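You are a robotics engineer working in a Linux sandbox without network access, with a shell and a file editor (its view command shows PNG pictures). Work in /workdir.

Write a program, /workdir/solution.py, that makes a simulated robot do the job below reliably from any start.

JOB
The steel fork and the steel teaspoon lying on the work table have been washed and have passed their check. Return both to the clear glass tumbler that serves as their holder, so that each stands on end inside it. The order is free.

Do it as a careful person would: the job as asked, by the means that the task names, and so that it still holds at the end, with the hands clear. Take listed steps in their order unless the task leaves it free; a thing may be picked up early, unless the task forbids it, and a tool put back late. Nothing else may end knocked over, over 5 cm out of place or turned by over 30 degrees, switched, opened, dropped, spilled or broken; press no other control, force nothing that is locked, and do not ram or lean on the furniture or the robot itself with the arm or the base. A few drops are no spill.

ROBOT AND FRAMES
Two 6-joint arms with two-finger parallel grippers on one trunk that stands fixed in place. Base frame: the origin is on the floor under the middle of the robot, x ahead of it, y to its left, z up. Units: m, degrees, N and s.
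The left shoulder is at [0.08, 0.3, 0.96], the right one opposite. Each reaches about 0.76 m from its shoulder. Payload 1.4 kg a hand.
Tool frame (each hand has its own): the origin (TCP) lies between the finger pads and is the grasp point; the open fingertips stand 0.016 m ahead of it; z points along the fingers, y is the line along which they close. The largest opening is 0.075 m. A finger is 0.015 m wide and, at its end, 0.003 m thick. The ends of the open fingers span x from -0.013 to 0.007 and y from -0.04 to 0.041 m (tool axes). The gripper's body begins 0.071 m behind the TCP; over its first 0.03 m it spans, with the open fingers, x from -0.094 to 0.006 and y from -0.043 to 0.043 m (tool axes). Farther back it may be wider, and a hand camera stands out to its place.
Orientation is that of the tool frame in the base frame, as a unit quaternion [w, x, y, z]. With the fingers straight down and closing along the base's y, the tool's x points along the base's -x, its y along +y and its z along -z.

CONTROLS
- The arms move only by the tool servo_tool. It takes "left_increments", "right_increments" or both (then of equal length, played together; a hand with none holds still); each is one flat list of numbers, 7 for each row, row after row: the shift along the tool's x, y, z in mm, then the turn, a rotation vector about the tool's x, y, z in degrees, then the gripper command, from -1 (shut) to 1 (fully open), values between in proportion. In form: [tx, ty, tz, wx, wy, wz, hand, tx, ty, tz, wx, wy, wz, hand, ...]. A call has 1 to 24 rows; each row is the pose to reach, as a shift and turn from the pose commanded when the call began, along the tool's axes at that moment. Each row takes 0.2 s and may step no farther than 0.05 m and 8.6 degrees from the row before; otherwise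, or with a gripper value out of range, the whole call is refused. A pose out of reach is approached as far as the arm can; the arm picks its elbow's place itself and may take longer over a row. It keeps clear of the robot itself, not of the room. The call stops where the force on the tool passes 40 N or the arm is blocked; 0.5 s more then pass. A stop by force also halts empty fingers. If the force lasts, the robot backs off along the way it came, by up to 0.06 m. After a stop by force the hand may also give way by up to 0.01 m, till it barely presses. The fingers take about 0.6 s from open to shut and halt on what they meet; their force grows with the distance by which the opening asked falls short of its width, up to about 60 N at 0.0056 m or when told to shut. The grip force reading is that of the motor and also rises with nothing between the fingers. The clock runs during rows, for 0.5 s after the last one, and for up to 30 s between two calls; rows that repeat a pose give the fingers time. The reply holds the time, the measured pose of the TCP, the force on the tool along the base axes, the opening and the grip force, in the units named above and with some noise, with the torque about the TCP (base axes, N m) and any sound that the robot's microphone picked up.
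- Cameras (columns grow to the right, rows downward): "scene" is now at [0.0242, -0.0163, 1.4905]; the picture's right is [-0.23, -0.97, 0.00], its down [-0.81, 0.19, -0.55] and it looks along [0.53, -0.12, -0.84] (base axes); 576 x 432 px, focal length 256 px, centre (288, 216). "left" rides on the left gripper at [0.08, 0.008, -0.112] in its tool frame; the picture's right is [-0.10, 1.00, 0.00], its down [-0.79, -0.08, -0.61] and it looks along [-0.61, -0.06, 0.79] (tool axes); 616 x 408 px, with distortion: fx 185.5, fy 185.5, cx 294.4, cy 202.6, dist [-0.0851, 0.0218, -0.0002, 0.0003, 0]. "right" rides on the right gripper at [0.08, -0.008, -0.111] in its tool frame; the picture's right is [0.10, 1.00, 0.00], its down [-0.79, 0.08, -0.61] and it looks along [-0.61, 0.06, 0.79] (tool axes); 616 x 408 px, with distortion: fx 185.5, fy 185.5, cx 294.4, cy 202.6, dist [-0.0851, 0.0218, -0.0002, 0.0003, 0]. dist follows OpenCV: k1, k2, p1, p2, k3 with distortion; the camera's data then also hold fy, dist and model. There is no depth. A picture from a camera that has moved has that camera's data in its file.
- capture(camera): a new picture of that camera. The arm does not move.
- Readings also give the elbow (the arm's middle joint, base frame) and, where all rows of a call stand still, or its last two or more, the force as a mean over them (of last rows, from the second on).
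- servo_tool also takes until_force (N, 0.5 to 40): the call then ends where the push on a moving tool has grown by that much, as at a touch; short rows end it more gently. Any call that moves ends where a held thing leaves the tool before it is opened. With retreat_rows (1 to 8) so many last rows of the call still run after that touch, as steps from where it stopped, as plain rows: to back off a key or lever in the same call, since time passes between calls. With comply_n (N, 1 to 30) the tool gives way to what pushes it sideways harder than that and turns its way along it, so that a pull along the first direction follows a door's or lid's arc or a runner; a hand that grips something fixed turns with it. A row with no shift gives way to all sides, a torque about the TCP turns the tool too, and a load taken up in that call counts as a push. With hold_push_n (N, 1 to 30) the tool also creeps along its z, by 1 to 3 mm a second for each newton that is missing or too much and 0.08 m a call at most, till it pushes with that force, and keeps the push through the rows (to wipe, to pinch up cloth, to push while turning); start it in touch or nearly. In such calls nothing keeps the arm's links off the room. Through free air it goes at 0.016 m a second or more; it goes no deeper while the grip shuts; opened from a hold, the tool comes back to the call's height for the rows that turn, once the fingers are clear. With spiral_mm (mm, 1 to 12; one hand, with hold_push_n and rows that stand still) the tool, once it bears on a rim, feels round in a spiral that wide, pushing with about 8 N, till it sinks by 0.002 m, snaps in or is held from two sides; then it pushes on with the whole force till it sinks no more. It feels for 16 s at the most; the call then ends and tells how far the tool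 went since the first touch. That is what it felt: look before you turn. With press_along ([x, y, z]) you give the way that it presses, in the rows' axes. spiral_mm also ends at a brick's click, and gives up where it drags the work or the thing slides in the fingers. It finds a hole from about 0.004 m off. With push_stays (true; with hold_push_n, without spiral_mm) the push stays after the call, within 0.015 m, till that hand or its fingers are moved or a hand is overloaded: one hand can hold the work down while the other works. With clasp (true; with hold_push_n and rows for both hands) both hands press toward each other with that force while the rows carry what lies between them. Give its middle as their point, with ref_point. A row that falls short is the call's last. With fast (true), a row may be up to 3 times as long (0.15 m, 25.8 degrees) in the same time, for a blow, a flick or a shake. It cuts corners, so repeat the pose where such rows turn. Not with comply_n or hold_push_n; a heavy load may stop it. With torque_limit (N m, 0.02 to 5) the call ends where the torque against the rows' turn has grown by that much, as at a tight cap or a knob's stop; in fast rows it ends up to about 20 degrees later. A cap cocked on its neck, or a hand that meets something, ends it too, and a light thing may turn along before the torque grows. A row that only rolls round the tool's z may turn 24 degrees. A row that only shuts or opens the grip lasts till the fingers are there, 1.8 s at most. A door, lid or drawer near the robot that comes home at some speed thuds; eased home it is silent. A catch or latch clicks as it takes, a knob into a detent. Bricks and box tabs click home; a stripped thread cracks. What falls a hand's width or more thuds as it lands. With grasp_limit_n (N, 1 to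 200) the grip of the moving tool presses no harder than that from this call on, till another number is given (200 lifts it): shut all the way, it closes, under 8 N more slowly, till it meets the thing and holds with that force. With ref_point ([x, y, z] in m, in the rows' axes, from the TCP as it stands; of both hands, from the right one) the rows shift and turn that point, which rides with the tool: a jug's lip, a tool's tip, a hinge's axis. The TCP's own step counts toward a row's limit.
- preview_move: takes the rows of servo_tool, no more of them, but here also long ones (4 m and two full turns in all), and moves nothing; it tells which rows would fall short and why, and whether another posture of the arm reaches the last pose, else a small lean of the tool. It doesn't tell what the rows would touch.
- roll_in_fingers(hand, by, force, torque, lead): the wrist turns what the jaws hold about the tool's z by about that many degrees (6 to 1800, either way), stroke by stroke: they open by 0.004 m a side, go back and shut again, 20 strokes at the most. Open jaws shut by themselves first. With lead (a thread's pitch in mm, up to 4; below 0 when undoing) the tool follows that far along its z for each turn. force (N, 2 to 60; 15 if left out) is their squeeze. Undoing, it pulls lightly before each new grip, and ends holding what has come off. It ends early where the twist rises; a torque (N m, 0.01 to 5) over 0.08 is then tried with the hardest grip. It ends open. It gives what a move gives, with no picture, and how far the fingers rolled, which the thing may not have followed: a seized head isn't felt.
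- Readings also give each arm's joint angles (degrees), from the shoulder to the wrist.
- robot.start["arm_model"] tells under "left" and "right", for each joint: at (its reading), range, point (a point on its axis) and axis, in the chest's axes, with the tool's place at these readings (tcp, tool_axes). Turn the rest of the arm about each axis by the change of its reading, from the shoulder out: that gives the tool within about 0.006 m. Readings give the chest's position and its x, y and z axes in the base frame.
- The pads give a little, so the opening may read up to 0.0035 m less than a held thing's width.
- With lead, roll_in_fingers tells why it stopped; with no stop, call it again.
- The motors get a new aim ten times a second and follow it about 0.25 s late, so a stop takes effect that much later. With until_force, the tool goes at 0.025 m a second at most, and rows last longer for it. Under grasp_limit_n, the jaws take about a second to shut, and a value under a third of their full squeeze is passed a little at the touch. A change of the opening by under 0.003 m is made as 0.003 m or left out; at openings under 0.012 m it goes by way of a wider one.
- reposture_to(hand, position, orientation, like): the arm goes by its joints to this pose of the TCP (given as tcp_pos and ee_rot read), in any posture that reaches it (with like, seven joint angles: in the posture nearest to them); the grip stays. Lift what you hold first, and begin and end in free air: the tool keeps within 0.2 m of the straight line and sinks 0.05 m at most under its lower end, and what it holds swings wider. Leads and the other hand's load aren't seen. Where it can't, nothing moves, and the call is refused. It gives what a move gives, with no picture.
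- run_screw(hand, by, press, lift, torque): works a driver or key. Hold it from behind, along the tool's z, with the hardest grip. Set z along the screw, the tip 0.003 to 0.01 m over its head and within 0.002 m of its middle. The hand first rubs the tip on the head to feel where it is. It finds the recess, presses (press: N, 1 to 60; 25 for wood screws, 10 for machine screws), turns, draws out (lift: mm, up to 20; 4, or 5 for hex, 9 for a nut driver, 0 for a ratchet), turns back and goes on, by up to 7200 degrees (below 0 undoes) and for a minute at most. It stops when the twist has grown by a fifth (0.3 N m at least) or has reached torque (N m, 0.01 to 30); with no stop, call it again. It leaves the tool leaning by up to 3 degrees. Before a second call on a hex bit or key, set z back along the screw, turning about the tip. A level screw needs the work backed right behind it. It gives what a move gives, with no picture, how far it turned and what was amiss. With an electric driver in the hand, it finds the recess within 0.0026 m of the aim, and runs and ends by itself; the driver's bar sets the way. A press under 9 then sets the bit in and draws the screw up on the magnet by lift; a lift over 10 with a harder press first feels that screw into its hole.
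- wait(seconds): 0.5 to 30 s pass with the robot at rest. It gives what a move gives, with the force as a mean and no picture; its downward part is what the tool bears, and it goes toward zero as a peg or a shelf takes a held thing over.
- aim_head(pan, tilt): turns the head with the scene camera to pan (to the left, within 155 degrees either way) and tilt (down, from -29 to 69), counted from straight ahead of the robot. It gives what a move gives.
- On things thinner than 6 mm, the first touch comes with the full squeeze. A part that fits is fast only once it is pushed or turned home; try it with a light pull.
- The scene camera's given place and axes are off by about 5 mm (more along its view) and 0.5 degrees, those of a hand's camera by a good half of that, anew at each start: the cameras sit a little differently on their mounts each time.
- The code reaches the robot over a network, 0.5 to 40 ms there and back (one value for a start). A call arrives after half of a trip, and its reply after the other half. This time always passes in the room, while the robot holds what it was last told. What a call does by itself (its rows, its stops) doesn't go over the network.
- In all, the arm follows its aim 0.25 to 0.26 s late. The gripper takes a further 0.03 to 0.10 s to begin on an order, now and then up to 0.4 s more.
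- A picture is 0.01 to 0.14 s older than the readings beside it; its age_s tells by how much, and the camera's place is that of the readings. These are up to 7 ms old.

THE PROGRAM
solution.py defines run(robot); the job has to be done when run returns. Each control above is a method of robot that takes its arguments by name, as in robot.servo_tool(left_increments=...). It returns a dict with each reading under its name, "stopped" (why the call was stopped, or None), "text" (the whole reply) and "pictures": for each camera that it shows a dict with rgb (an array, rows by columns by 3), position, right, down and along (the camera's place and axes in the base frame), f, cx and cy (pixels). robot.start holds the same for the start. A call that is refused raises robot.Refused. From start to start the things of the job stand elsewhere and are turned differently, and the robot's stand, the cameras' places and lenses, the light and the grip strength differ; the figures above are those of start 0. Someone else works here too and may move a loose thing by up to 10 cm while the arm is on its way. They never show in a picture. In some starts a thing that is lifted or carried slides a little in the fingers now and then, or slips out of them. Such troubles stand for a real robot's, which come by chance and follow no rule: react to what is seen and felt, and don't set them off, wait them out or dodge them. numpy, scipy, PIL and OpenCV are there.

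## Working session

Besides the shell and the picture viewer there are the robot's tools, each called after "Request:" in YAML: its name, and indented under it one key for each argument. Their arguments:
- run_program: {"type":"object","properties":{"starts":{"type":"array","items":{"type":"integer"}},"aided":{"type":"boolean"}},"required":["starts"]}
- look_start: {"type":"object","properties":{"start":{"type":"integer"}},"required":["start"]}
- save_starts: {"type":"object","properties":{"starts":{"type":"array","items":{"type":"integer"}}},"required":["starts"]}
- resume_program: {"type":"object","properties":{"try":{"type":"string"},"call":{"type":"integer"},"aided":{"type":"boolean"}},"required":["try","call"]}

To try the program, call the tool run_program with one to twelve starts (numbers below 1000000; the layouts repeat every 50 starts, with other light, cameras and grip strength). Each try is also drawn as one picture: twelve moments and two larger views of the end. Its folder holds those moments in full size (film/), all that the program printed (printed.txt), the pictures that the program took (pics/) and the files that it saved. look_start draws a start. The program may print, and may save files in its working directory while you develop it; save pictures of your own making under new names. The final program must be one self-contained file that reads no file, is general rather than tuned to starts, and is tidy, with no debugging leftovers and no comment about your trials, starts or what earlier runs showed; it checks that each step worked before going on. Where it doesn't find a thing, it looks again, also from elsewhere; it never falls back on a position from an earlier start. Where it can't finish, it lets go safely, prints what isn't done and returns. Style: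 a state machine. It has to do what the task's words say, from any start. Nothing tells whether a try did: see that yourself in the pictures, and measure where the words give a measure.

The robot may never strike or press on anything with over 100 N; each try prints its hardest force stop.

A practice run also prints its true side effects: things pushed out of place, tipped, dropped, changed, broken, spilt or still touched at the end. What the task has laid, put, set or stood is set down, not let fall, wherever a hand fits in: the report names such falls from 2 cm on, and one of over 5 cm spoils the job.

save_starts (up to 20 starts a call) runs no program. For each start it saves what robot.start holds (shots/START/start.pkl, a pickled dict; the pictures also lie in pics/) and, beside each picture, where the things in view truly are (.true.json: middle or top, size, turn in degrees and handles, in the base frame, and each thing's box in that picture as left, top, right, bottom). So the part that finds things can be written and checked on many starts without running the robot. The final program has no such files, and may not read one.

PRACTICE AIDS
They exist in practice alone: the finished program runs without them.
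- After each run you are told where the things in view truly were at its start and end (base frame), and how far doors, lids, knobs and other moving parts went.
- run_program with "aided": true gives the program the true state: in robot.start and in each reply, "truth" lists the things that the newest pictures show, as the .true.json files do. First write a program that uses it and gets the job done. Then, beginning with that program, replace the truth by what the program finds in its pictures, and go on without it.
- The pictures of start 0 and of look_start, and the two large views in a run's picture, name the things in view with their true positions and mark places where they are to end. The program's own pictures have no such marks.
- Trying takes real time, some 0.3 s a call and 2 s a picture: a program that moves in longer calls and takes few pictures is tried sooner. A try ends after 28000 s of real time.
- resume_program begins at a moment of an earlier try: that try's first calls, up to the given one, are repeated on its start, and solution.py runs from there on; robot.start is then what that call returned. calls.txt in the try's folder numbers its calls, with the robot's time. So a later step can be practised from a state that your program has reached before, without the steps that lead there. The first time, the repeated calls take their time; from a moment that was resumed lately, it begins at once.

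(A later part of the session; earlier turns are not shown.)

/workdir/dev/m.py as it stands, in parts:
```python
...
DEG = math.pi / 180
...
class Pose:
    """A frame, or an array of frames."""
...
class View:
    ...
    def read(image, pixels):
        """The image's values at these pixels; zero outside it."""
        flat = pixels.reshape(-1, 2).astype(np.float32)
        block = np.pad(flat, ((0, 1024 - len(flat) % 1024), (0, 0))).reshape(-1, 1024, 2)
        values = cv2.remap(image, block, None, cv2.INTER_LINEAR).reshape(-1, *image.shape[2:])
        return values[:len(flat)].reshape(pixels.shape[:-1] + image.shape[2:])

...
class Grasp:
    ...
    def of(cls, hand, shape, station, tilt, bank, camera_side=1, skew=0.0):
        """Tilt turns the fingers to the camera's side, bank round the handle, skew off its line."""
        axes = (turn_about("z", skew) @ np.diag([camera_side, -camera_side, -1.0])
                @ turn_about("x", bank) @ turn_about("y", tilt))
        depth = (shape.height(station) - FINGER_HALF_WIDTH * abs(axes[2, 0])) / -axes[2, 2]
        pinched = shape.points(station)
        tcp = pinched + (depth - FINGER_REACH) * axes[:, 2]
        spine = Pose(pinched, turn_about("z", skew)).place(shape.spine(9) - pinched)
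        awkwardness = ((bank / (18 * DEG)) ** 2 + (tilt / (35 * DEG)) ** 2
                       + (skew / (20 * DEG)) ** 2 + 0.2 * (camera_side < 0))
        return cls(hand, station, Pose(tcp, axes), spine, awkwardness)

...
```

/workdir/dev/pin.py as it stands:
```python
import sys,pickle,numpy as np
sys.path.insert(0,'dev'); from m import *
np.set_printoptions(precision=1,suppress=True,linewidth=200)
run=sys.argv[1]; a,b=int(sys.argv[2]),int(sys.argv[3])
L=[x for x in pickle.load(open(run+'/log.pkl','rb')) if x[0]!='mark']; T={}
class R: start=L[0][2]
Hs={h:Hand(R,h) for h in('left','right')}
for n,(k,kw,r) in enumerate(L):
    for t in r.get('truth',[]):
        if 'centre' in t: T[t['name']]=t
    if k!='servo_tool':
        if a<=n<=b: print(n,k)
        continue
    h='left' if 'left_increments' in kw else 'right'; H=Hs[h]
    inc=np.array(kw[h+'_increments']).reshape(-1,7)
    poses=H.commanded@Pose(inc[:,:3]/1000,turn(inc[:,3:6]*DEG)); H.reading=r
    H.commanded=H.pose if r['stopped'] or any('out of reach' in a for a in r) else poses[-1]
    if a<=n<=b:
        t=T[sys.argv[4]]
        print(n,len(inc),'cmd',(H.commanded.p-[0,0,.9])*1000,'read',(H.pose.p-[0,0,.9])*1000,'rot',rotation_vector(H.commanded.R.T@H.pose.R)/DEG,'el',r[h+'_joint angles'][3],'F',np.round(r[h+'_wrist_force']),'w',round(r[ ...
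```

Request:
resume_program:
  try: "054_start440"
  call: 6
  aided: true

```text
start 440: the program ran to its end; ended at 391 s after 209 calls; force stops 0; side effects: none; picture: runs/062_start440/film.png
truly, at the start (base frame, m): fork middle [0.441, 0.306, 0.911], turned 3.0 degrees; tumbler top [0.646, 0.183, 0.912], turned -47.0 degrees; teaspoon middle [0.629, 0.044, 0.907], turned -79.0 degrees; utensil drawer middle [0.556, -0.4, 0.768], slid to 0.0 (shut 0.0, open 0.34)
truly, at the end (base frame, m): fork middle [0.674, 0.172, 0.991], turned 157.0 degrees; teaspoon middle [0.673, 0.176, 0.975], turned -146.0 degrees; utensil drawer middle [0.556, -0.4, 0.768], slid to 0.0 (shut 0.0, open 0.34)
truly, parts that move: utensil drawer slides from 0 (shut) to 340 (open) mm: 0 at the start, 0 to 0 on the way, 0 at the end; cutlery drawer slides from 0 (shut) to 340 (open) mm: 0 at the start, 0 to 0 on the way, 0 at the end; wire clamp lever turns from 0 (shut) to 155 (open) degrees: -0 at the start, -0 to -0 on the way, -0 at the end; wire clamp bow slides from 0 (shut) to 9 (open) mm: 1.5 at the start, 1.5 to 1.5 on the way, 1.5 at the end; wooden jar lid turns from 0 (shut) to 125 (open) degrees: -0 at the start, -0 to -0 on the way, -0 at the end
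Setback in step 'pinch': the teaspoon is not in the fingers
Setback in step 'pinch': the teaspoon is not in the fingers
Setback in step 'pinch': the teaspoon is not in the fingers
The teaspoon stands in the glass.
The fork stands in the glass.
```

```bash
cd /workdir && grep -E "grasp|pinch|SETB|^lay" runs/062_start440/trace.txt | cut -c1-150 | head -30; python dev/pin.py runs/062_start440 17 100 teaspoon | grep -vE " 1[5-9] cmd|aim_head" | cut -c1-150
```

```text
      grasp left z [ 0.5   0.43 -0.75] x [-0.87  0.25 -0.43] st 0.078 awk 3.7 lay (array([0.46, 0.09, 0.9 ]), -90) 1.9s
      grasp left z [ 0.62  0.46 -0.63] x [-0.63 -0.18 -0.75] st 0.094 awk 4.5 lay (array([0.49, 0.06, 0.9 ]), -90) 4.5s
pinch call 7 t 34   
  SETBACK Setback('the teaspoon is not in the fingers')
      grasp left z [ 0.57  0.55 -0.6 ] x [-0.69 -0.07 -0.72] st 0.094 awk 5.4 lay (array([0.49, 0.06, 0.9 ]), -90) 4.7s
pinch call 26 t 72   
  SETBACK Setback('the teaspoon is not in the fingers')
      grasp left z [ 0.57  0.55 -0.6 ] x [-0.69 -0.07 -0.72] st 0.094 awk 5.4 lay (array([0.49, 0.06, 0.9 ]), -90) 5.0s
pinch call 45 t 113   
  SETBACK Setback('the teaspoon is not in the fingers')
      grasp left z [ 0.57  0.55 -0.6 ] x [-0.69 -0.07 -0.72] st 0.094 awk 5.4 lay (array([0.49, 0.06, 0.9 ]), -90) 5.3s
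pinch call 64 t 154   
lay call 74 t 168 gap 1.5  
      grasp left z [ 0.34  0.   -0.94] x [-0.94  0.   -0.34] st 0.078 awk 0.5 lay (array([0.46, 0.09, 0.9 ]), -90) 1.8s
pinch call 91 t 200   
lay call 101 t 215 gap 5.4  
      grasp left z [ 0.1   0.   -0.99] x [0.99 0.   0.1 ] st 0.094 awk 0.0 lay None 0.0s
pinch call 117 t 243   
      grasp left z [ 0.  0. -1.] x [-1.  0.  0.] st 0.102 awk 0.2 lay (array([0.43, 0.3 , 0.9 ]), -75) 2.1s
pinch call 152 t 302   
lay call 164 t 317 gap 6.6  
      grasp left z [-0.01  0.   -1.  ] x [ 1.    0.   -0.01] st 0.126 awk 0.0 lay None 0.0s
pinch call 179 t 343   
17 5 cmd [651.2  36.5  -6.1] read [658.4  34.1  11.2] rot [-1.1 -2.1  0.6] el 52.8 F [ 2. -1.  2.] w 0.0 [0.676, -0.009] 18
18 9 cmd [651.2  36.5  47.4] read [653.5  36.4  45.9] rot [-0.1  0.2  0.2] el 40.7 F [-10.   4.  -2.] w 0.0 [0.676, -0.009] 18
19 4 cmd [651.2  36.5  47.4] read [653.5  36.8  46. ] rot [-0.2  0.   0.1] el 40.9 F [0. 0. 0.] w 24.0 [0.676, -0.009] 18
23 capture
26 capture
27 7 cmd [654.6  22.8  33.1] read [657.1  24.7  28.3] rot [0.2 0.5 0.5] el 47.8 F [ 8. -3.  0.] w 29.9 [0.676, -0.009] 18
28 4 cmd [654.4  22.7  51.5] read [656.9  24.5  40.7] rot [0.3 0.7 0.5] el 44.1 F [-1.  1. -2.] w 29.9 [0.676, -0.009] 18
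29 2 cmd [654.3  22.7  57.5] read [657.1  24.   47.9] rot [0.3 0.4 0.4] el 42.5 F [-1.  2. -2.] w 29.9 [0.676, -0.009] 18
30 8 cmd [656.8  24.6  22.8] read [659.3  24.1  29.6] rot [-0.2 -0.5  0.5] el 48.8 F [ 4. -2.  1.] w 29.9 [0.676, -0.009] 18
31 2 cmd [656.8  24.6  15.3] read [659.9  25.   25.6] rot [-0.4 -0.7  0.3] el 50.1 F [ 8. -5.  2.] w 29.9 [0.676, -0.009] 18
32 2 cmd [656.8  24.6   7.8] read [659.2  24.5  18.6] rot [-0.4 -0.7  0.4] el 51.8 F [ 1. -1.  1.] w 29.9 [0.676, -0.009] 18
33 2 cmd [656.8  24.6   0.3] read [660.1  23.9  15. ] rot [-0.5 -1.   0.4] el 52.9 F [ 0. -0.  1.] w 29.9 [0.676, -0.009] 18
34 2 cmd [656.8  24.6  -7.2] read [662.   23.3  13.2] rot [-0.8 -1.6  0.4] el 53.8 F [-3.  2.  4.] w 29.9 [0.676, -0.009] 18
35 2 cmd [656.8  24.6   4.4] read [661.3  23.1  13.7] rot [-0.9 -1.5  0.5] el 53.4 F [-8.  4. -2.] w 29.9 [0.676, -0.009] 18
36 5 cmd [656.8  24.6  -5.8] read [661.4  23.8  10. ] rot [-0.9 -1.3  0.3] el 53.9 F [-0.  1.  1.] w 0.0 [0.687, -0.01] 13
37 8 cmd [656.8  24.6  46.7] read [658.8  24.   39.9] rot [0.  0.4 0.4] el 44.2 F [-3.  1. -4.] w 0.0 [0.687, -0.01] 13
38 4 cmd [656.8  24.6  46.7] read [659.1  24.5  39.8] rot [-0.1  0.5  0.3] el 44.2 F [-1.  1. -0.] w 24.0 [0.687, -0.01] 13
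42 capture
45 capture
46 8 cmd [660.4  24.7  35.7] read [662.8  25.3  31.3] rot [0.3 0.3 0.2] el 43.2 F [15. -6.  2.] w 29.9 [0.687, -0.01] 13
47 4 cmd [660.9  24.4  51.1] read [663.5  25.1  42.1] rot [0.3 0.3 0.2] el 39.6 F [-0.  0. -2.] w 29.9 [0.687, -0.01] 13
48 2 cmd [660.8  24.2  55.7] read [663.8  24.8  47.8] rot [0.2 0.2 0.2] el 37.7 F [ 1.  1. -2.] w 29.9 [0.687, -0.01] 13
49 8 cmd [663.4  25.   22.8] read [665.8  24.5  30.1] rot [-0.3 -0.6  0.1] el 44.6 F [ 3. -1.  1.] w 29.9 [0.687, -0.01] 13
50 2 cmd [663.4  25.   15.2] read [665.6  25.   23.1] rot [-0.2 -0.8  0.2] el 46.7 F [ 3. -2.  2.] w 29.9 [0.687, -0.01] 13
51 2 cmd [663.4  25.    7.5] read [665.9  24.6  18.2] rot [-0.4 -0.9  0.1] el 48.2 F [ 2. -1.  2.] w 29.9 [0.687, -0.01] 13
52 2 cmd [663.4  25.   -0.1] read [666.3  24.7  14.6] rot [-0.5 -1.3  0.1] el 49.3 F [-4.  1.  1.] w 29.9 [0.687, -0.01] 13
53 2 cmd [663.4  25.   -7.7] read [668.2  23.5  13.5] rot [-0.9 -2.  -0. ] el 50.1 F [ 1. -1.  4.] w 29.9 [0.687, -0.01] 13
54 3 cmd [663.4  25.    7.6] read [666.3  23.9  14.1] rot [-0.4 -1.2  0.1] el 49.0 F [-4.  3. -0.] w 29.9 [0.687, -0.01] 13
55 5 cmd [663.4  25.   -2.6] read [667.9  23.8  12.6] rot [-0.7 -1.4  0. ] el 49.2 F [0. 0. 0.] w 0.0 [0.689, -0.01] 5
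56 9 cmd [663.4  25.   46.7] read [666.   25.1  44.2] rot [-0.2 -0.1  0.2] el 38.4 F [-1.  1. -2.] w 0.0 [0.689, -0.01] 5
57 4 cmd [663.4  25.   46.7] read [666.1  25.1  44.5] rot [-0.2 -0.1  0.2] el 38.4 F [-2. -0. -2.] w 24.0 [0.689, -0.01] 5
61 capture
64 capture
65 5 cmd [667.8  21.   33. ] read [669.9  21.3  43.3] rot [-0.2 -0.7  0.1] el 37.2 F [-4.  3. -1.] w 29.9 [0.689, -0.01] 5
66 3 cmd [672.8  21.3  22.8] read [672.7  21.5  30.3] rot [ 0.1 -0.1  0. ] el 36.4 F [-13.   6.  -2.] w 29.9 [0.689, -0.01] 5
67 2 cmd [672.8  21.3  14.9] read [675.6  20.6  30.9] rot [-0.6 -1.1  0. ] el 38.1 F [ 3. -2.  3.] w 29.9 [0.689, -0.01] 5
68 2 cmd [672.8  21.3   7.1] read [676.2  20.3  22.4] rot [-0.7 -1.1  0.1] el 40.0 F [ 7. -3.  1.] w 29.9 [0.689, -0.01] 5
69 2 cmd [672.8  21.3  -0.8] read [675.8  20.1  15.5] rot [-0.7 -1.1  0.1] el 42.0 F [-1.  1.  1.] w 29.9 [0.689, -0.01] 5
70 2 cmd [672.8  21.3  -8.7] read [677.7  19.4  13.8] rot [-1. -2.  0.] el 43.4 F [ 9. -4.  3.] w 29.9 [0.689, -0.01] 5
71 2 cmd [672.8  21.3 -16.5] read [679.6  18.1  12.8] rot [-1.3 -2.7  0.1] el 44.4 F [ 2. -2.  2.] w 29.9 [0.689, -0.01] 5
72 3 cmd [672.8  21.3  -1.5] read [678.4  18.9  13.5] rot [-0.9 -2.1  0.1] el 43.2 F [-7.  4. -1.] w 29.9 [0.689, -0.01] 5
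73 5 cmd [672.8  21.3 -11.7] read [680.2  18.8  10.6] rot [-1.3 -2.4  0.2] el 43.7 F [-1. -0.  2.] w 1.5 [0.7, -0.007] 66
74 11 cmd [670.9  22.1  46.7] read [672.2  22.7  36.4] rot [0.4 0.9 0.1] el 30.3 F [10. -5. -0.] w 1.5 [0.69, -0.002] 68
75 22 cmd [481.6  88.7  46.7] read [483.3  88.1  44. ] rot [-0.1  1.  -0.2] el 113.3 F [ 7. -4.  1.] w 1.5 [0.494, 0.055] 67
76 5 cmd [481.6  88.7  18.7] read [483.7  88.1  23.9] rot [-0.8  0.2  0.2] el 117.1 F [-1. -1.  3.] w 1.5 [0.494, 0.055] 66
77 1 cmd [481.6  88.7  14.7] read [483.9  88.1  20.6] rot [-0.8  0.2  0.2] el 117.5 F [ 0. -1.  1.] w 1.5 [0.494, 0.055] 66
78 1 cmd [481.6  88.7  10.7] read [483.2  88.5  16.8] rot [-0.8  0.   0.1] el 118.2 F [ 0. -1.  2.] w 1.5 [0.494, 0.056] 66
79 1 cmd [481.6  88.7   6.7] read [483.6  88.3  12.7] rot [-0.8  0.   0.1] el 118.6 F [-0.  0.  2.] w 1.5 [0.494, 0.056] 66
80 1 cmd [481.6  88.7   2.7] read [484.   88.1   9.8] rot [-1.  -0.1  0.2] el 119.1 F [ 0. -1.  2.] w 1.5 [0.494, 0.055] 66
81 1 cmd [481.6  88.7  -1.3] read [486.4  86.8   8.8] rot [-1.3 -0.6  0.4] el 119.2 F [ 0. -1.  3.] w 1.5 [0.497, 0.054] 65
82 1 cmd [481.6  88.7  -5.3] read [488.   86.3   8.2] rot [-1.5 -1.1  0.7] el 119.7 F [-1.  1.  3.] w 1.5 [0.498, 0.054] 65
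83 2 cmd [481.6  88.7   3.1] read [487.8  86.3   8.6] rot [-1.5 -1.1  0.7] el 119.6 F [-0. -0. -2.] w 1.5 [0.498, 0.054] 65
84 4 cmd [481.6  88.7   3.1] read [490.1  87.3  10.7] rot [-1.8 -1.2  1. ] el 119.1 F [ 0. -1. -1.] w 23.6 [0.492, 0.052] 18
85 5 cmd [481.6  88.7  46.7] read [482.4  89.5  40.9] rot [-0.   0.6  0.3] el 114.4 F [ 0.  0. -6.] w 23.6 [0.492, 0.052] 18
86 24 cmd [243.8 519.  179.6] read [244.5 518.  178.1] rot [ 0.5 -0.5  0.1] el 110.9 F [-1. -2. -2.] w 23.6 [0.492, 0.052] 18
88 capture
91 capture
92 3 cmd [490.   61.1  43.5] read [493.   62.7  52.3] rot [-1.2 -0.2 -0.2] el 40.5 F [-0.  0.  1.] w 29.6 [0.492, 0.052] 18
93 8 cmd [491.   64.4  21.4] read [493.2  64.5  22.8] rot [-0.6  0.4 -0.3] el 48.7 F [ 4. -2.  2.] w 29.6 [0.492, 0.052] 18
94 2 cmd [491.   64.4  17.2] read [493.3  64.6  19.1] rot [-0.6  0.4 -0.3] el 49.7 F [ 4. -2.  2.] w 29.6 [0.492, 0.052] 18
95 2 cmd [491.   64.4  13.1] read [492.9  64.7  15.9] rot [-0.4  0.4 -0.3] el 50.7 F [ 6. -3.  3.] w 29.6 [0.492, 0.052] 18
96 2 cmd [491.   64.4   8.9] read [492.9  64.9  16. ] rot [-0.8  0.1 -0.2] el 52.1 F [ 8. -5.  5.] w 29.6 [0.492, 0.052] 18
97 2 cmd [491.   64.4   4.7] read [492.9  65.   15.7] rot [-0.8  0.1 -0.2] el 52.4 F [ 7. -3.  7.] w 29.8 [0.492, 0.052] 18
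98 2 cmd [491.   64.4  13.2] read [492.7  65.1  16.3] rot [-0.8  0.1 -0.2] el 52.0 F [-3.  1. -1.] w 29.6 [0.492, 0.052] 18
99 capture
100 5 cmd [491.   64.4  11.2] read [493.2  64.1  17.1] rot [-0.8 -0.1  0.1] el 51.8 F [-4.  2. -0.] w 5.4 [0.492, 0.052] 17
```

```bash
cd /workdir && python - <<'EOF'
p='src/40_plan.py'; s=open(p).read()
old=s[s.index("        awkwardness = ((bank"):s.index("        return cls(hand, station, Pose(tcp")]
new='''        easy_bank = 18 * DEG * min(1, pinched[2] / 0.008)   # the upper finger must get a purchase
        awkwardness = ((bank / easy_bank) ** 2 + (tilt / (35 * DEG)) ** 2
                       + (skew / (20 * DEG)) ** 2 + 0.2 * (camera_side < 0))
'''
s=s.replace(old,new); open(p,'w').write(s)
EOF
sh dev/build.sh; sh dev/mk.sh; awk 'length>100' dev/m.py
```

```text
(no output)
```

Request:
resume_program:
  try: "054_start440"
  call: 6
  aided: true

```text
start 440: the program ran to its end; ended at 316 s after 162 calls; force stops 0; side effects: none; picture: runs/063_start440/film.png
truly, at the start (base frame, m): fork middle [0.441, 0.306, 0.911], turned 3.0 degrees; tumbler top [0.646, 0.183, 0.912], turned -47.0 degrees; teaspoon middle [0.629, 0.044, 0.907], turned -79.0 degrees; utensil drawer middle [0.556, -0.4, 0.768], slid to 0.0 (shut 0.0, open 0.34)
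truly, at the end (base frame, m): fork middle [0.674, 0.172, 0.991], turned 157.0 degrees; teaspoon middle [0.674, 0.177, 0.975], turned -143.0 degrees; utensil drawer middle [0.556, -0.4, 0.768], slid to 0.0 (shut 0.0, open 0.34)
truly, parts that move: utensil drawer slides from 0 (shut) to 340 (open) mm: 0 at the start, 0 to 0 on the way, 0 at the end; cutlery drawer slides from 0 (shut) to 340 (open) mm: 0 at the start, 0 to 0 on the way, 0 at the end; wire clamp lever turns from 0 (shut) to 155 (open) degrees: -0 at the start, -0 to -0 on the way, -0 at the end; wire clamp bow slides from 0 (shut) to 9 (open) mm: 1.5 at the start, 1.5 to 1.5 on the way, 1.5 at the end; wooden jar lid turns from 0 (shut) to 125 (open) degrees: -0 at the start, -0 to -0 on the way, -0 at the end
The teaspoon stands in the glass.
The fork stands in the glass.
```

Request:
run_program:
  starts: [518,533,536,540,546,500,501,502,503,504,505,506]
  aided: true

```text
start 518: the program ran to its end; ended at 229 s after 117 calls; force stops 0; side effects: none; picture: runs/064_start518/film.png
truly, at the start (base frame, m): fork middle [0.59, 0.122, 0.911], turned 13.0 degrees; tumbler top [0.768, -0.087, 0.912], turned 160.0 degrees; teaspoon middle [0.576, -0.116, 0.907], turned -16.0 degrees; cutlery drawer middle [0.556, 0.077, 0.768], slid to 0.0 (shut 0.0, open 0.34); utensil drawer middle [0.556, -0.5, 0.768], slid to 0.0 (shut 0.0, open 0.34)
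truly, at the end (base frame, m): fork middle [0.799, -0.088, 0.991], turned -177.0 degrees; tumbler top [0.768, -0.087, 0.912], turned 160.0 degrees; teaspoon middle [0.797, -0.079, 0.978], turned 179.0 degrees; utensil drawer middle [0.556, -0.5, 0.768], slid to 0.0 (shut 0.0, open 0.34)
truly, parts that move: cutlery drawer slides from 0 (shut) to 340 (open) mm: 0 at the start, 0 to 0 on the way, 0 at the end; utensil drawer slides from 0 (shut) to 340 (open) mm: 0 at the start, 0 to 0 on the way, 0 at the end; wire clamp lever turns from 0 (shut) to 155 (open) degrees: -0 at the start, -0 to -0 on the way, -0 at the end; wooden jar lid turns from 0 (shut) to 125 (open) degrees: -0 at the start, -0 to -0 on the way, -0 at the end; wire clamp bow slides from 0 (shut) to 9 (open) mm: 1.5 at the start, 1.5 to 1.5 on the way, 1.5 at the end
The teaspoon stands in the glass.
The fork stands in the glass.

start 533: the program ran to its end; ended at 717 s after 328 calls; force stops 0; side effects: none; picture: runs/064_start533/film.png
truly, at the start (base frame, m): fork middle [0.563, 0.193, 0.911], turned -102.0 degrees; tumbler top [0.749, -0.029, 0.912], turned 178.0 degrees; teaspoon middle [0.459, -0.237, 0.907], turned -157.0 degrees; cutlery drawer middle [0.556, 0.077, 0.768], slid to 0.0 (shut 0.0, open 0.34); utensil drawer middle [0.556, -0.5, 0.768], slid to 0.0 (shut 0.0, open 0.34)
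truly, at the end (base frame, m): fork middle [0.613, 0.161, 0.902], turned -94.0 degrees; tumbler top [0.749, -0.029, 0.912], turned 178.0 degrees; teaspoon middle [0.763, -0.026, 0.968], turned 173.0 degrees; utensil drawer middle [0.556, -0.5, 0.768], slid to 0.0 (shut 0.0, open 0.34)
truly, parts that move: cutlery drawer slides from 0 (shut) to 340 (open) mm: 0 at the start, 0 to 0 on the way, 0 at the end; utensil drawer slides from 0 (shut) to 340 (open) mm: 0 at the start, 0 to 0 on the way, 0 at the end; wire clamp lever turns from 0 (shut) to 155 (open) degrees: -0 at the start, -0 to -0 on the way, -0 at the end; wire clamp bow slides from 0 (shut) to 9 (open) mm: 1.5 at the start, 1.5 to 1.5 on the way, 1.5 at the end; wooden jar lid turns from 0 (shut) to 125 (open) degrees: -0 at the start, -0 to -0 on the way, -0 at the end; wire clamp loop turns from 0 (shut) to 235 (open) degrees: -0.3 at the start, -0.3 to -0.3 on the way, -0.3 at the end
Setback in step 'sight': the fork cannot be stood in the glass from this grasp
Setback in step 'insert': the left hand was stopped: stopped in row 15 (left hand): the arm was blocked; the commanded pose is now the measured one
Setback in step 'insert': the left hand was stopped: stopped in row 5 (left hand): the arm was blocked; the commanded pose is now the measured one
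Setback in step 'pinch': the left hand was stopped: stopped in row 5 (left hand): the held thing left the tool; the commanded pose is now the measured one
Setback in step 'pinch': the fork is not in the fingers
Setback in step 'pinch': the fork is not where it was seen
Setback in step 'pinch': the fork is not where it was seen
Setback in step 'pinch': the fork is not where it was seen
Setback in step 'pinch': the fork is not in the fingers
The teaspoon stands in the glass.
Not done: the fork is not in the glass.

start 536: the program ran to its end; ended at 260 s after 124 calls; force stops 0; side effects: none; picture: runs/064_start536/film.png
truly, at the start (base frame, m): fork middle [0.535, 0.141, 0.911], turned 45.0 degrees; tumbler top [0.783, -0.016, 0.912], turned -98.0 degrees; teaspoon middle [0.588, -0.132, 0.907], turned -31.0 degrees; utensil drawer middle [0.606, -0.5, 0.768], slid to 0.0 (shut 0.0, open 0.34); cutlery drawer middle [0.606, 0.077, 0.768], slid to 0.0 (shut 0.0, open 0.34)
truly, at the end (base frame, m): fork middle [0.753, 0.006, 0.992], turned -26.0 degrees; tumbler top [0.78, -0.018, 0.912], turned -99.0 degrees; teaspoon middle [0.792, -0.026, 0.968], turned 170.0 degrees
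truly, parts that move: utensil drawer slides from 0 (shut) to 340 (open) mm: 0 at the start, 0 to 0 on the way, 0 at the end; cutlery drawer slides from 0 (shut) to 340 (open) mm: 0 at the start, 0 to 0 on the way, 0 at the end; wire clamp lever turns from 0 (shut) to 155 (open) degrees: -0 at the start, -0 to -0 on the way, -0 at the end; wooden jar lid turns from 0 (shut) to 125 (open) degrees: -0 at the start, -0 to -0 on the way, -0 at the end
Setback in step 'sight': the fork cannot be stood in the glass from this grasp
The teaspoon stands in the glass.
The fork stands in the glass.

start 540: the program ran to its end; ended at 208 s after 121 calls; force stops 0; side effects: none; picture: runs/064_start540/film.png
truly, at the start (base frame, m): fork middle [0.441, 0.306, 0.911], turned 3.0 degrees; tumbler top [0.646, 0.183, 0.912], turned -47.0 degrees; teaspoon middle [0.629, 0.044, 0.907], turned -79.0 degrees; utensil drawer middle [0.556, -0.4, 0.768], slid to 0.0 (shut 0.0, open 0.34)
truly, at the end (base frame, m): fork middle [0.67, 0.174, 0.994], turned 162.0 degrees; tumbler top [0.646, 0.183, 0.912], turned -47.0 degrees; teaspoon middle [0.671, 0.171, 0.976], turned 168.0 degrees; utensil drawer middle [0.556, -0.4, 0.768], slid to 0.0 (shut 0.0, open 0.34)
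truly, parts that move: utensil drawer slides from 0 (shut) to 340 (open) mm: 0 at the start, 0 to 0 on the way, 0 at the end; cutlery drawer slides from 0 (shut) to 340 (open) mm: 0 at the start, 0 to 0 on the way, 0 at the end; wire clamp lever turns from 0 (shut) to 155 (open) degrees: -0 at the start, -0 to -0 on the way, -0 at the end; wooden jar lid turns from 0 (shut) to 125 (open) degrees: -0 at the start, -0 to -0 on the way, -0 at the end; wire clamp bow slides from 0 (shut) to 9 (open) mm: 1.5 at the start, 1.5 to 1.5 on the way, 1.5 at the end; wire clamp loop turns from 0 (shut) to 235 (open) degrees: -0.3 at the start, -0.3 to -0.3 on the way, -0.3 at the end
The teaspoon stands in the glass.
The fork stands in the glass.

start 546: the program ran to its end; ended at 187 s after 97 calls; force stops 0; side effects: none; picture: runs/064_start546/film.png
truly, at the start (base frame, m): fork middle [0.426, 0.204, 0.911], turned 151.0 degrees; tumbler top [0.696, -0.045, 0.912], turned -13.0 degrees; teaspoon middle [0.542, -0.152, 0.907], turned -150.0 degrees; cutlery drawer middle [0.556, 0.077, 0.768], slid to 0.0 (shut 0.0, open 0.34); utensil drawer middle [0.556, -0.5, 0.768], slid to 0.0 (shut 0.0, open 0.34); tumbler middle [0.696, -0.045, 0.946], turned -13.0 degrees
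truly, at the end (base frame, m): fork middle [0.724, -0.057, 0.99], turned 158.0 degrees; tumbler top [0.696, -0.045, 0.912], turned -13.0 degrees; teaspoon middle [0.724, -0.051, 0.976], turned -140.0 degrees; utensil drawer middle [0.556, -0.5, 0.768], slid to 0.0 (shut 0.0, open 0.34)
truly, parts that move: cutlery drawer slides from 0 (shut) to 340 (open) mm: 0 at the start, 0 to 0 on the way, 0 at the end; utensil drawer slides from 0 (shut) to 340 (open) mm: 0 at the start, 0 to 0 on the way, 0 at the end; wire clamp lever turns from 0 (shut) to 155 (open) degrees: -0 at the start, -0 to -0 on the way, -0 at the end; wooden jar lid turns from 0 (shut) to 125 (open) degrees: -0 at the start, -0 to -0 on the way, -0 at the end; wire clamp loop turns from 0 (shut) to 235 (open) degrees: -0.3 at the start, -0.3 to -0.3 on the way, -0.3 at the end; wire clamp bow slides from 0 (shut) to 9 (open) mm: 1.5 at the start, 1.5 to 1.5 on the way, 1.5 at the end
Setback in step 'approach': the fork is not where it was seen
The teaspoon stands in the glass.
The fork stands in the glass.

start 500: the program ran to its end; ended at 118 s after 69 calls; force stops 0; side effects: none; picture: runs/064_start500/film.png
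truly, at the start (base frame, m): fork middle [0.432, -0.012, 0.911], turned -110.0 degrees; tumbler top [0.61, -0.175, 0.912], turned 93.0 degrees; teaspoon middle [0.413, -0.211, 0.907], turned -147.0 degrees; tumbler middle [0.61, -0.175, 0.946], turned 93.0 degrees; cutlery drawer middle [0.556, 0.027, 0.768], slid to 0.0 (shut 0.0, open 0.34); utensil drawer middle [0.556, -0.55, 0.768], slid to 0.0 (shut 0.0, open 0.34)
truly, at the end (base frame, m): fork middle [0.634, -0.168, 0.994], turned -164.0 degrees; tumbler top [0.61, -0.175, 0.912], turned 93.0 degrees; teaspoon middle [0.637, -0.17, 0.976], turned -155.0 degrees; utensil drawer middle [0.556, -0.55, 0.768], slid to 0.0 (shut 0.0, open 0.34)
truly, parts that move: cutlery drawer slides from 0 (shut) to 340 (open) mm: 0 at the start, 0 to 0 on the way, 0 at the end; utensil drawer slides from 0 (shut) to 340 (open) mm: 0 at the start, 0 to 0 on the way, 0 at the end; wire clamp lever turns from 0 (shut) to 155 (open) degrees: -0 at the start, -0 to -0 on the way, -0 at the end; wire clamp loop turns from 0 (shut) to 235 (open) degrees: -0.3 at the start, -0.3 to -0.3 on the way, -0.3 at the end; wooden jar lid turns from 0 (shut) to 125 (open) degrees: -0 at the start, -0 to -0 on the way, -0 at the end; wire clamp bow slides from 0 (shut) to 9 (open) mm: 1.5 at the start, 1.5 to 1.5 on the way, 1.5 at the end
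The teaspoon stands in the glass.
The fork stands in the glass.

start 501: the program ran to its end; ended at 508 s after 268 calls; force stops 0; side effects: none; picture: runs/064_start501/film.png
truly, at the start (base frame, m): fork middle [0.469, 0.033, 0.911], turned 19.0 degrees; tumbler top [0.736, -0.029, 0.912], turned -67.0 degrees; teaspoon middle [0.408, -0.141, 0.907], turned -43.0 degrees; cutlery drawer middle [0.556, 0.077, 0.768], slid to 0.0 (shut 0.0, open 0.34); utensil drawer middle [0.556, -0.5, 0.768], slid to 0.0 (shut 0.0, open 0.34)
truly, at the end (base frame, m): fork middle [0.759, -0.02, 0.994], turned -158.0 degrees; tumbler top [0.736, -0.029, 0.912], turned -67.0 degrees
truly, parts that move: cutlery drawer slides from 0 (shut) to 340 (open) mm: 0 at the start, 0 to 0 on the way, 0 at the end; utensil drawer slides from 0 (shut) to 340 (open) mm: 0 at the start, 0 to 0 on the way, 0 at the end; wooden jar lid turns from 0 (shut) to 125 (open) degrees: -0 at the start, -0 to -0 on the way, -0 at the end; wire clamp lever turns from 0 (shut) to 155 (open) degrees: -0 at the start, -0 to -0 on the way, -0 at the end; wire clamp loop turns from 0 (shut) to 235 (open) degrees: -0.3 at the start, -0.3 to -0.3 on the way, -0.3 at the end; wire clamp bow slides from 0 (shut) to 9 (open) mm: 1.5 at the start, 1.5 to 1.5 on the way, 1.5 at the end
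Setback in step 'sight': the right hand was stopped: stopped in row 7 (right hand): the held thing left the tool; the commanded pose is now the measured one
Setback in step 'pinch': the left hand was stopped: stopped in row 9 (left hand): the held thing left the tool; the commanded pose is now the measured one
Setback in step 'sight': the left hand was stopped: stopped in row 12 (left hand): the held thing left the tool; the commanded pose is now the measured one
Setback in step 'approach': the fork is not where it was seen
Setback in step 'sight': the right hand was stopped: stopped in row 13 (right hand): the held thing left the tool; the commanded pose is now the measured one
Setback in step 'pinch': the right hand was stopped: stopped in row 9 (right hand): the held thing left the tool; the commanded pose is now the measured one
Setback in step 'pinch': the right hand was stopped: stopped in row 7 (right hand): the held thing left the tool; the commanded pose is now the measured one
Setback in step 'sight': the right hand was stopped: stopped in row 6 (right hand): the held thing left the tool; the commanded pose is now the measured one
Setback in step 'sight': the right hand was stopped: stopped in row 8 (right hand): the held thing left the tool; the commanded pose is now the measured one
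The teaspoon stands in the glass.
The fork stands in the glass.

start 502: the program ran to its end; ended at 115 s after 68 calls; force stops 0; side effects: none; picture: runs/064_start502/film.png
truly, at the start (base frame, m): fork middle [0.482, 0.266, 0.911], turned -75.0 degrees; tumbler top [0.543, -0.05, 0.912], turned 87.0 degrees; teaspoon middle [0.374, -0.078, 0.907], turned 108.0 degrees; utensil drawer middle [0.506, -0.5, 0.768], slid to 0.0 (shut 0.0, open 0.34); cutlery drawer middle [0.506, 0.077, 0.768], slid to 0.0 (shut 0.0, open 0.34); tumbler middle [0.543, -0.05, 0.946], turned 87.0 degrees
truly, at the end (base frame, m): fork middle [0.572, -0.061, 0.99], turned 158.0 degrees; tumbler top [0.543, -0.05, 0.912], turned 87.0 degrees; teaspoon middle [0.572, -0.052, 0.975], turned -134.0 degrees; utensil drawer middle [0.506, -0.5, 0.768], slid to 0.0 (shut 0.0, open 0.34)
truly, parts that move: utensil drawer slides from 0 (shut) to 340 (open) mm: 0 at the start, 0 to 0 on the way, 0 at the end; cutlery drawer slides from 0 (shut) to 340 (open) mm: 0 at the start, 0 to 0 on the way, 0 at the end; wire clamp lever turns from 0 (shut) to 155 (open) degrees: -0 at the start, -0 to -0 on the way, -0 at the end; wire clamp bow slides from 0 (shut) to 9 (open) mm: 1.5 at the start, 1.5 to 1.5 on the way, 1.5 at the end; wooden jar lid turns from 0 (shut) to 125 (open) degrees: -0 at the start, -0 to -0 on the way, -0 at the end
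The teaspoon stands in the glass.
The fork stands in the glass.

start 503: the program ran to its end; ended at 299 s after 160 calls; force stops 0; side effects: none; picture: runs/064_start503/film.png
truly, at the start (base frame, m): fork middle [0.376, 0.123, 0.911], turned -70.0 degrees; tumbler top [0.675, -0.137, 0.912], turned -29.0 degrees; teaspoon middle [0.544, -0.052, 0.907], turned 111.0 degrees; utensil drawer middle [0.506, -0.55, 0.768], slid to 0.0 (shut 0.0, open 0.34); cutlery drawer middle [0.506, 0.027, 0.768], slid to 0.0 (shut 0.0, open 0.34)
truly, at the end (base frame, m): fork middle [0.707, -0.134, 0.994], turned -163.0 degrees; tumbler top [0.675, -0.137, 0.912], turned -29.0 degrees; teaspoon middle [0.692, -0.118, 0.973], turned 178.0 degrees; utensil drawer middle [0.506, -0.55, 0.768], slid to 0.0 (shut 0.0, open 0.34)
truly, parts that move: utensil drawer slides from 0 (shut) to 340 (open) mm: 0 at the start, 0 to 0 on the way, 0 at the end; cutlery drawer slides from 0 (shut) to 340 (open) mm: 0 at the start, 0 to 0 on the way, 0 at the end; wire clamp lever turns from 0 (shut) to 155 (open) degrees: -0 at the start, -0 to -0 on the way, -0 at the end; wire clamp bow slides from 0 (shut) to 9 (open) mm: 1.5 at the start, 1.5 to 1.5 on the way, 1.5 at the end; wooden jar lid turns from 0 (shut) to 125 (open) degrees: -0 at the start, -0 to -0 on the way, -0 at the end
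Setback in step 'approach': the teaspoon is not where it was seen
Setback in step 'pinch': the left hand was stopped: stopped in row 6 (left hand): the held thing left the tool; the commanded pose is now the measured one
Setback in step 'lay': the left hand was stopped: stopped in row 6 (left hand): the held thing left the tool; the commanded pose is now the measured one
Setback in step 'lay': the left hand was stopped: stopped in row 9 (left hand): the held thing left the tool; the commanded pose is now the measured one
The teaspoon stands in the glass.
The fork stands in the glass.

start 504: the program ran to its end; ended at 172 s after 94 calls; force stops 0; side effects: none; picture: runs/064_start504/film.png
truly, at the start (base frame, m): fork middle [0.45, 0.186, 0.911], turned -55.0 degrees; tumbler top [0.606, 0.1, 0.912], turned -65.0 degrees; teaspoon middle [0.488, -0.129, 0.907], turned -84.0 degrees; cutlery drawer middle [0.506, 0.127, 0.768], slid to 0.0 (shut 0.0, open 0.34); tumbler middle [0.606, 0.1, 0.946], turned -65.0 degrees; utensil drawer middle [0.506, -0.45, 0.768], slid to 0.0 (shut 0.0, open 0.34)
truly, at the end (base frame, m): fork middle [0.631, 0.116, 0.992], turned -145.0 degrees; teaspoon middle [0.631, 0.115, 0.976], turned -104.0 degrees; utensil drawer middle [0.506, -0.45, 0.768], slid to 0.0 (shut 0.0, open 0.34)
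truly, parts that move: cutlery drawer slides from 0 (shut) to 340 (open) mm: 0 at the start, 0 to 0 on the way, 0 at the end; utensil drawer slides from 0 (shut) to 340 (open) mm: 0 at the start, 0 to 0 on the way, 0 at the end; wire clamp bow slides from 0 (shut) to 9 (open) mm: 1.5 at the start, 1.5 to 1.5 on the way, 1.5 at the end; wire clamp lever turns from 0 (shut) to 155 (open) degrees: -0 at the start, -0 to -0 on the way, -0 at the end; wooden jar lid turns from 0 (shut) to 125 (open) degrees: -0 at the start, -0 to -0 on the way, -0 at the end
The teaspoon stands in the glass.
The fork stands in the glass.

start 505: the program ran to its end; ended at 343 s after 179 calls; force stops 0; side effects: none; picture: runs/064_start505/film.png
truly, at the start (base frame, m): fork middle [0.444, 0.033, 0.911], turned -49.0 degrees; tumbler top [0.589, -0.059, 0.912], turned -88.0 degrees; teaspoon middle [0.471, -0.188, 0.907], turned -170.0 degrees; utensil drawer middle [0.506, -0.55, 0.768], slid to 0.0 (shut 0.0, open 0.34); cutlery drawer middle [0.506, 0.027, 0.768], slid to 0.0 (shut 0.0, open 0.34)
truly, at the end (base frame, m): fork middle [0.611, -0.037, 0.998], turned -155.0 degrees; tumbler top [0.589, -0.059, 0.912], turned -87.0 degrees; teaspoon middle [0.609, -0.049, 0.971], turned -109.0 degrees; utensil drawer middle [0.506, -0.55, 0.768], slid to 0.0 (shut 0.0, open 0.34)
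truly, parts that move: utensil drawer slides from 0 (shut) to 340 (open) mm: 0 at the start, 0 to 0 on the way, 0 at the end; cutlery drawer slides from 0 (shut) to 340 (open) mm: 0 at the start, 0 to 0 on the way, 0 at the end; wire clamp lever turns from 0 (shut) to 155 (open) degrees: -0 at the start, -0 to -0 on the way, -0 at the end; wire clamp bow slides from 0 (shut) to 9 (open) mm: 1.5 at the start, 1.5 to 1.5 on the way, 1.5 at the end; wooden jar lid turns from 0 (shut) to 125 (open) degrees: -0 at the start, -0 to -0 on the way, -0 at the end; wire clamp loop turns from 0 (shut) to 235 (open) degrees: -0.3 at the start, -0.3 to -0.3 on the way, -0.3 at the end
Setback in step 'sight': the right hand was stopped: stopped in row 7 (right hand): the held thing left the tool; the commanded pose is now the measured one
Setback in step 'insert': the fork met something on its way down
Setback in step 'pinch': the right hand was stopped: stopped in row 7 (right hand): the held thing left the tool; the commanded pose is now the measured one
The teaspoon stands in the glass.
The fork stands in the glass.

start 506: the program ran to its end; ended at 131 s after 72 calls; force stops 0; side effects: none; picture: runs/064_start506/film.png
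truly, at the start (base frame, m): fork middle [0.342, 0.126, 0.911], turned -129.0 degrees; tumbler top [0.73, -0.08, 0.912], turned -118.0 degrees; teaspoon middle [0.4, -0.217, 0.907], turned 83.0 degrees; utensil drawer middle [0.506, -0.5, 0.768], slid to 0.0 (shut 0.0, open 0.34); cutlery drawer middle [0.506, 0.077, 0.768], slid to 0.0 (shut 0.0, open 0.34)
truly, at the end (base frame, m): fork middle [0.757, -0.09, 0.99], turned 161.0 degrees; tumbler top [0.728, -0.08, 0.912], turned -117.0 degrees; teaspoon middle [0.757, -0.081, 0.975], turned -131.0 degrees; utensil drawer middle [0.506, -0.5, 0.768], slid to 0.0 (shut 0.0, open 0.34)
truly, parts that move: utensil drawer slides from 0 (shut) to 340 (open) mm: 0 at the start, 0 to 0 on the way, 0 at the end; cutlery drawer slides from 0 (shut) to 340 (open) mm: 0 at the start, 0 to 0 on the way, 0 at the end; wire clamp lever turns from 0 (shut) to 155 (open) degrees: -0 at the start, -0 to -0 on the way, -0 at the end; wire clamp bow slides from 0 (shut) to 9 (open) mm: 1.5 at the start, 1.5 to 1.5 on the way, 1.5 at the end; wooden jar lid turns from 0 (shut) to 125 (open) degrees: -0 at the start, -0 to -0 on the way, -0 at the end; wire clamp loop turns from 0 (shut) to 235 (open) degrees: -0.3 at the start, -0.3 to -0.3 on the way, -0.3 at the end
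The teaspoon stands in the glass.
The fork stands in the glass.
```

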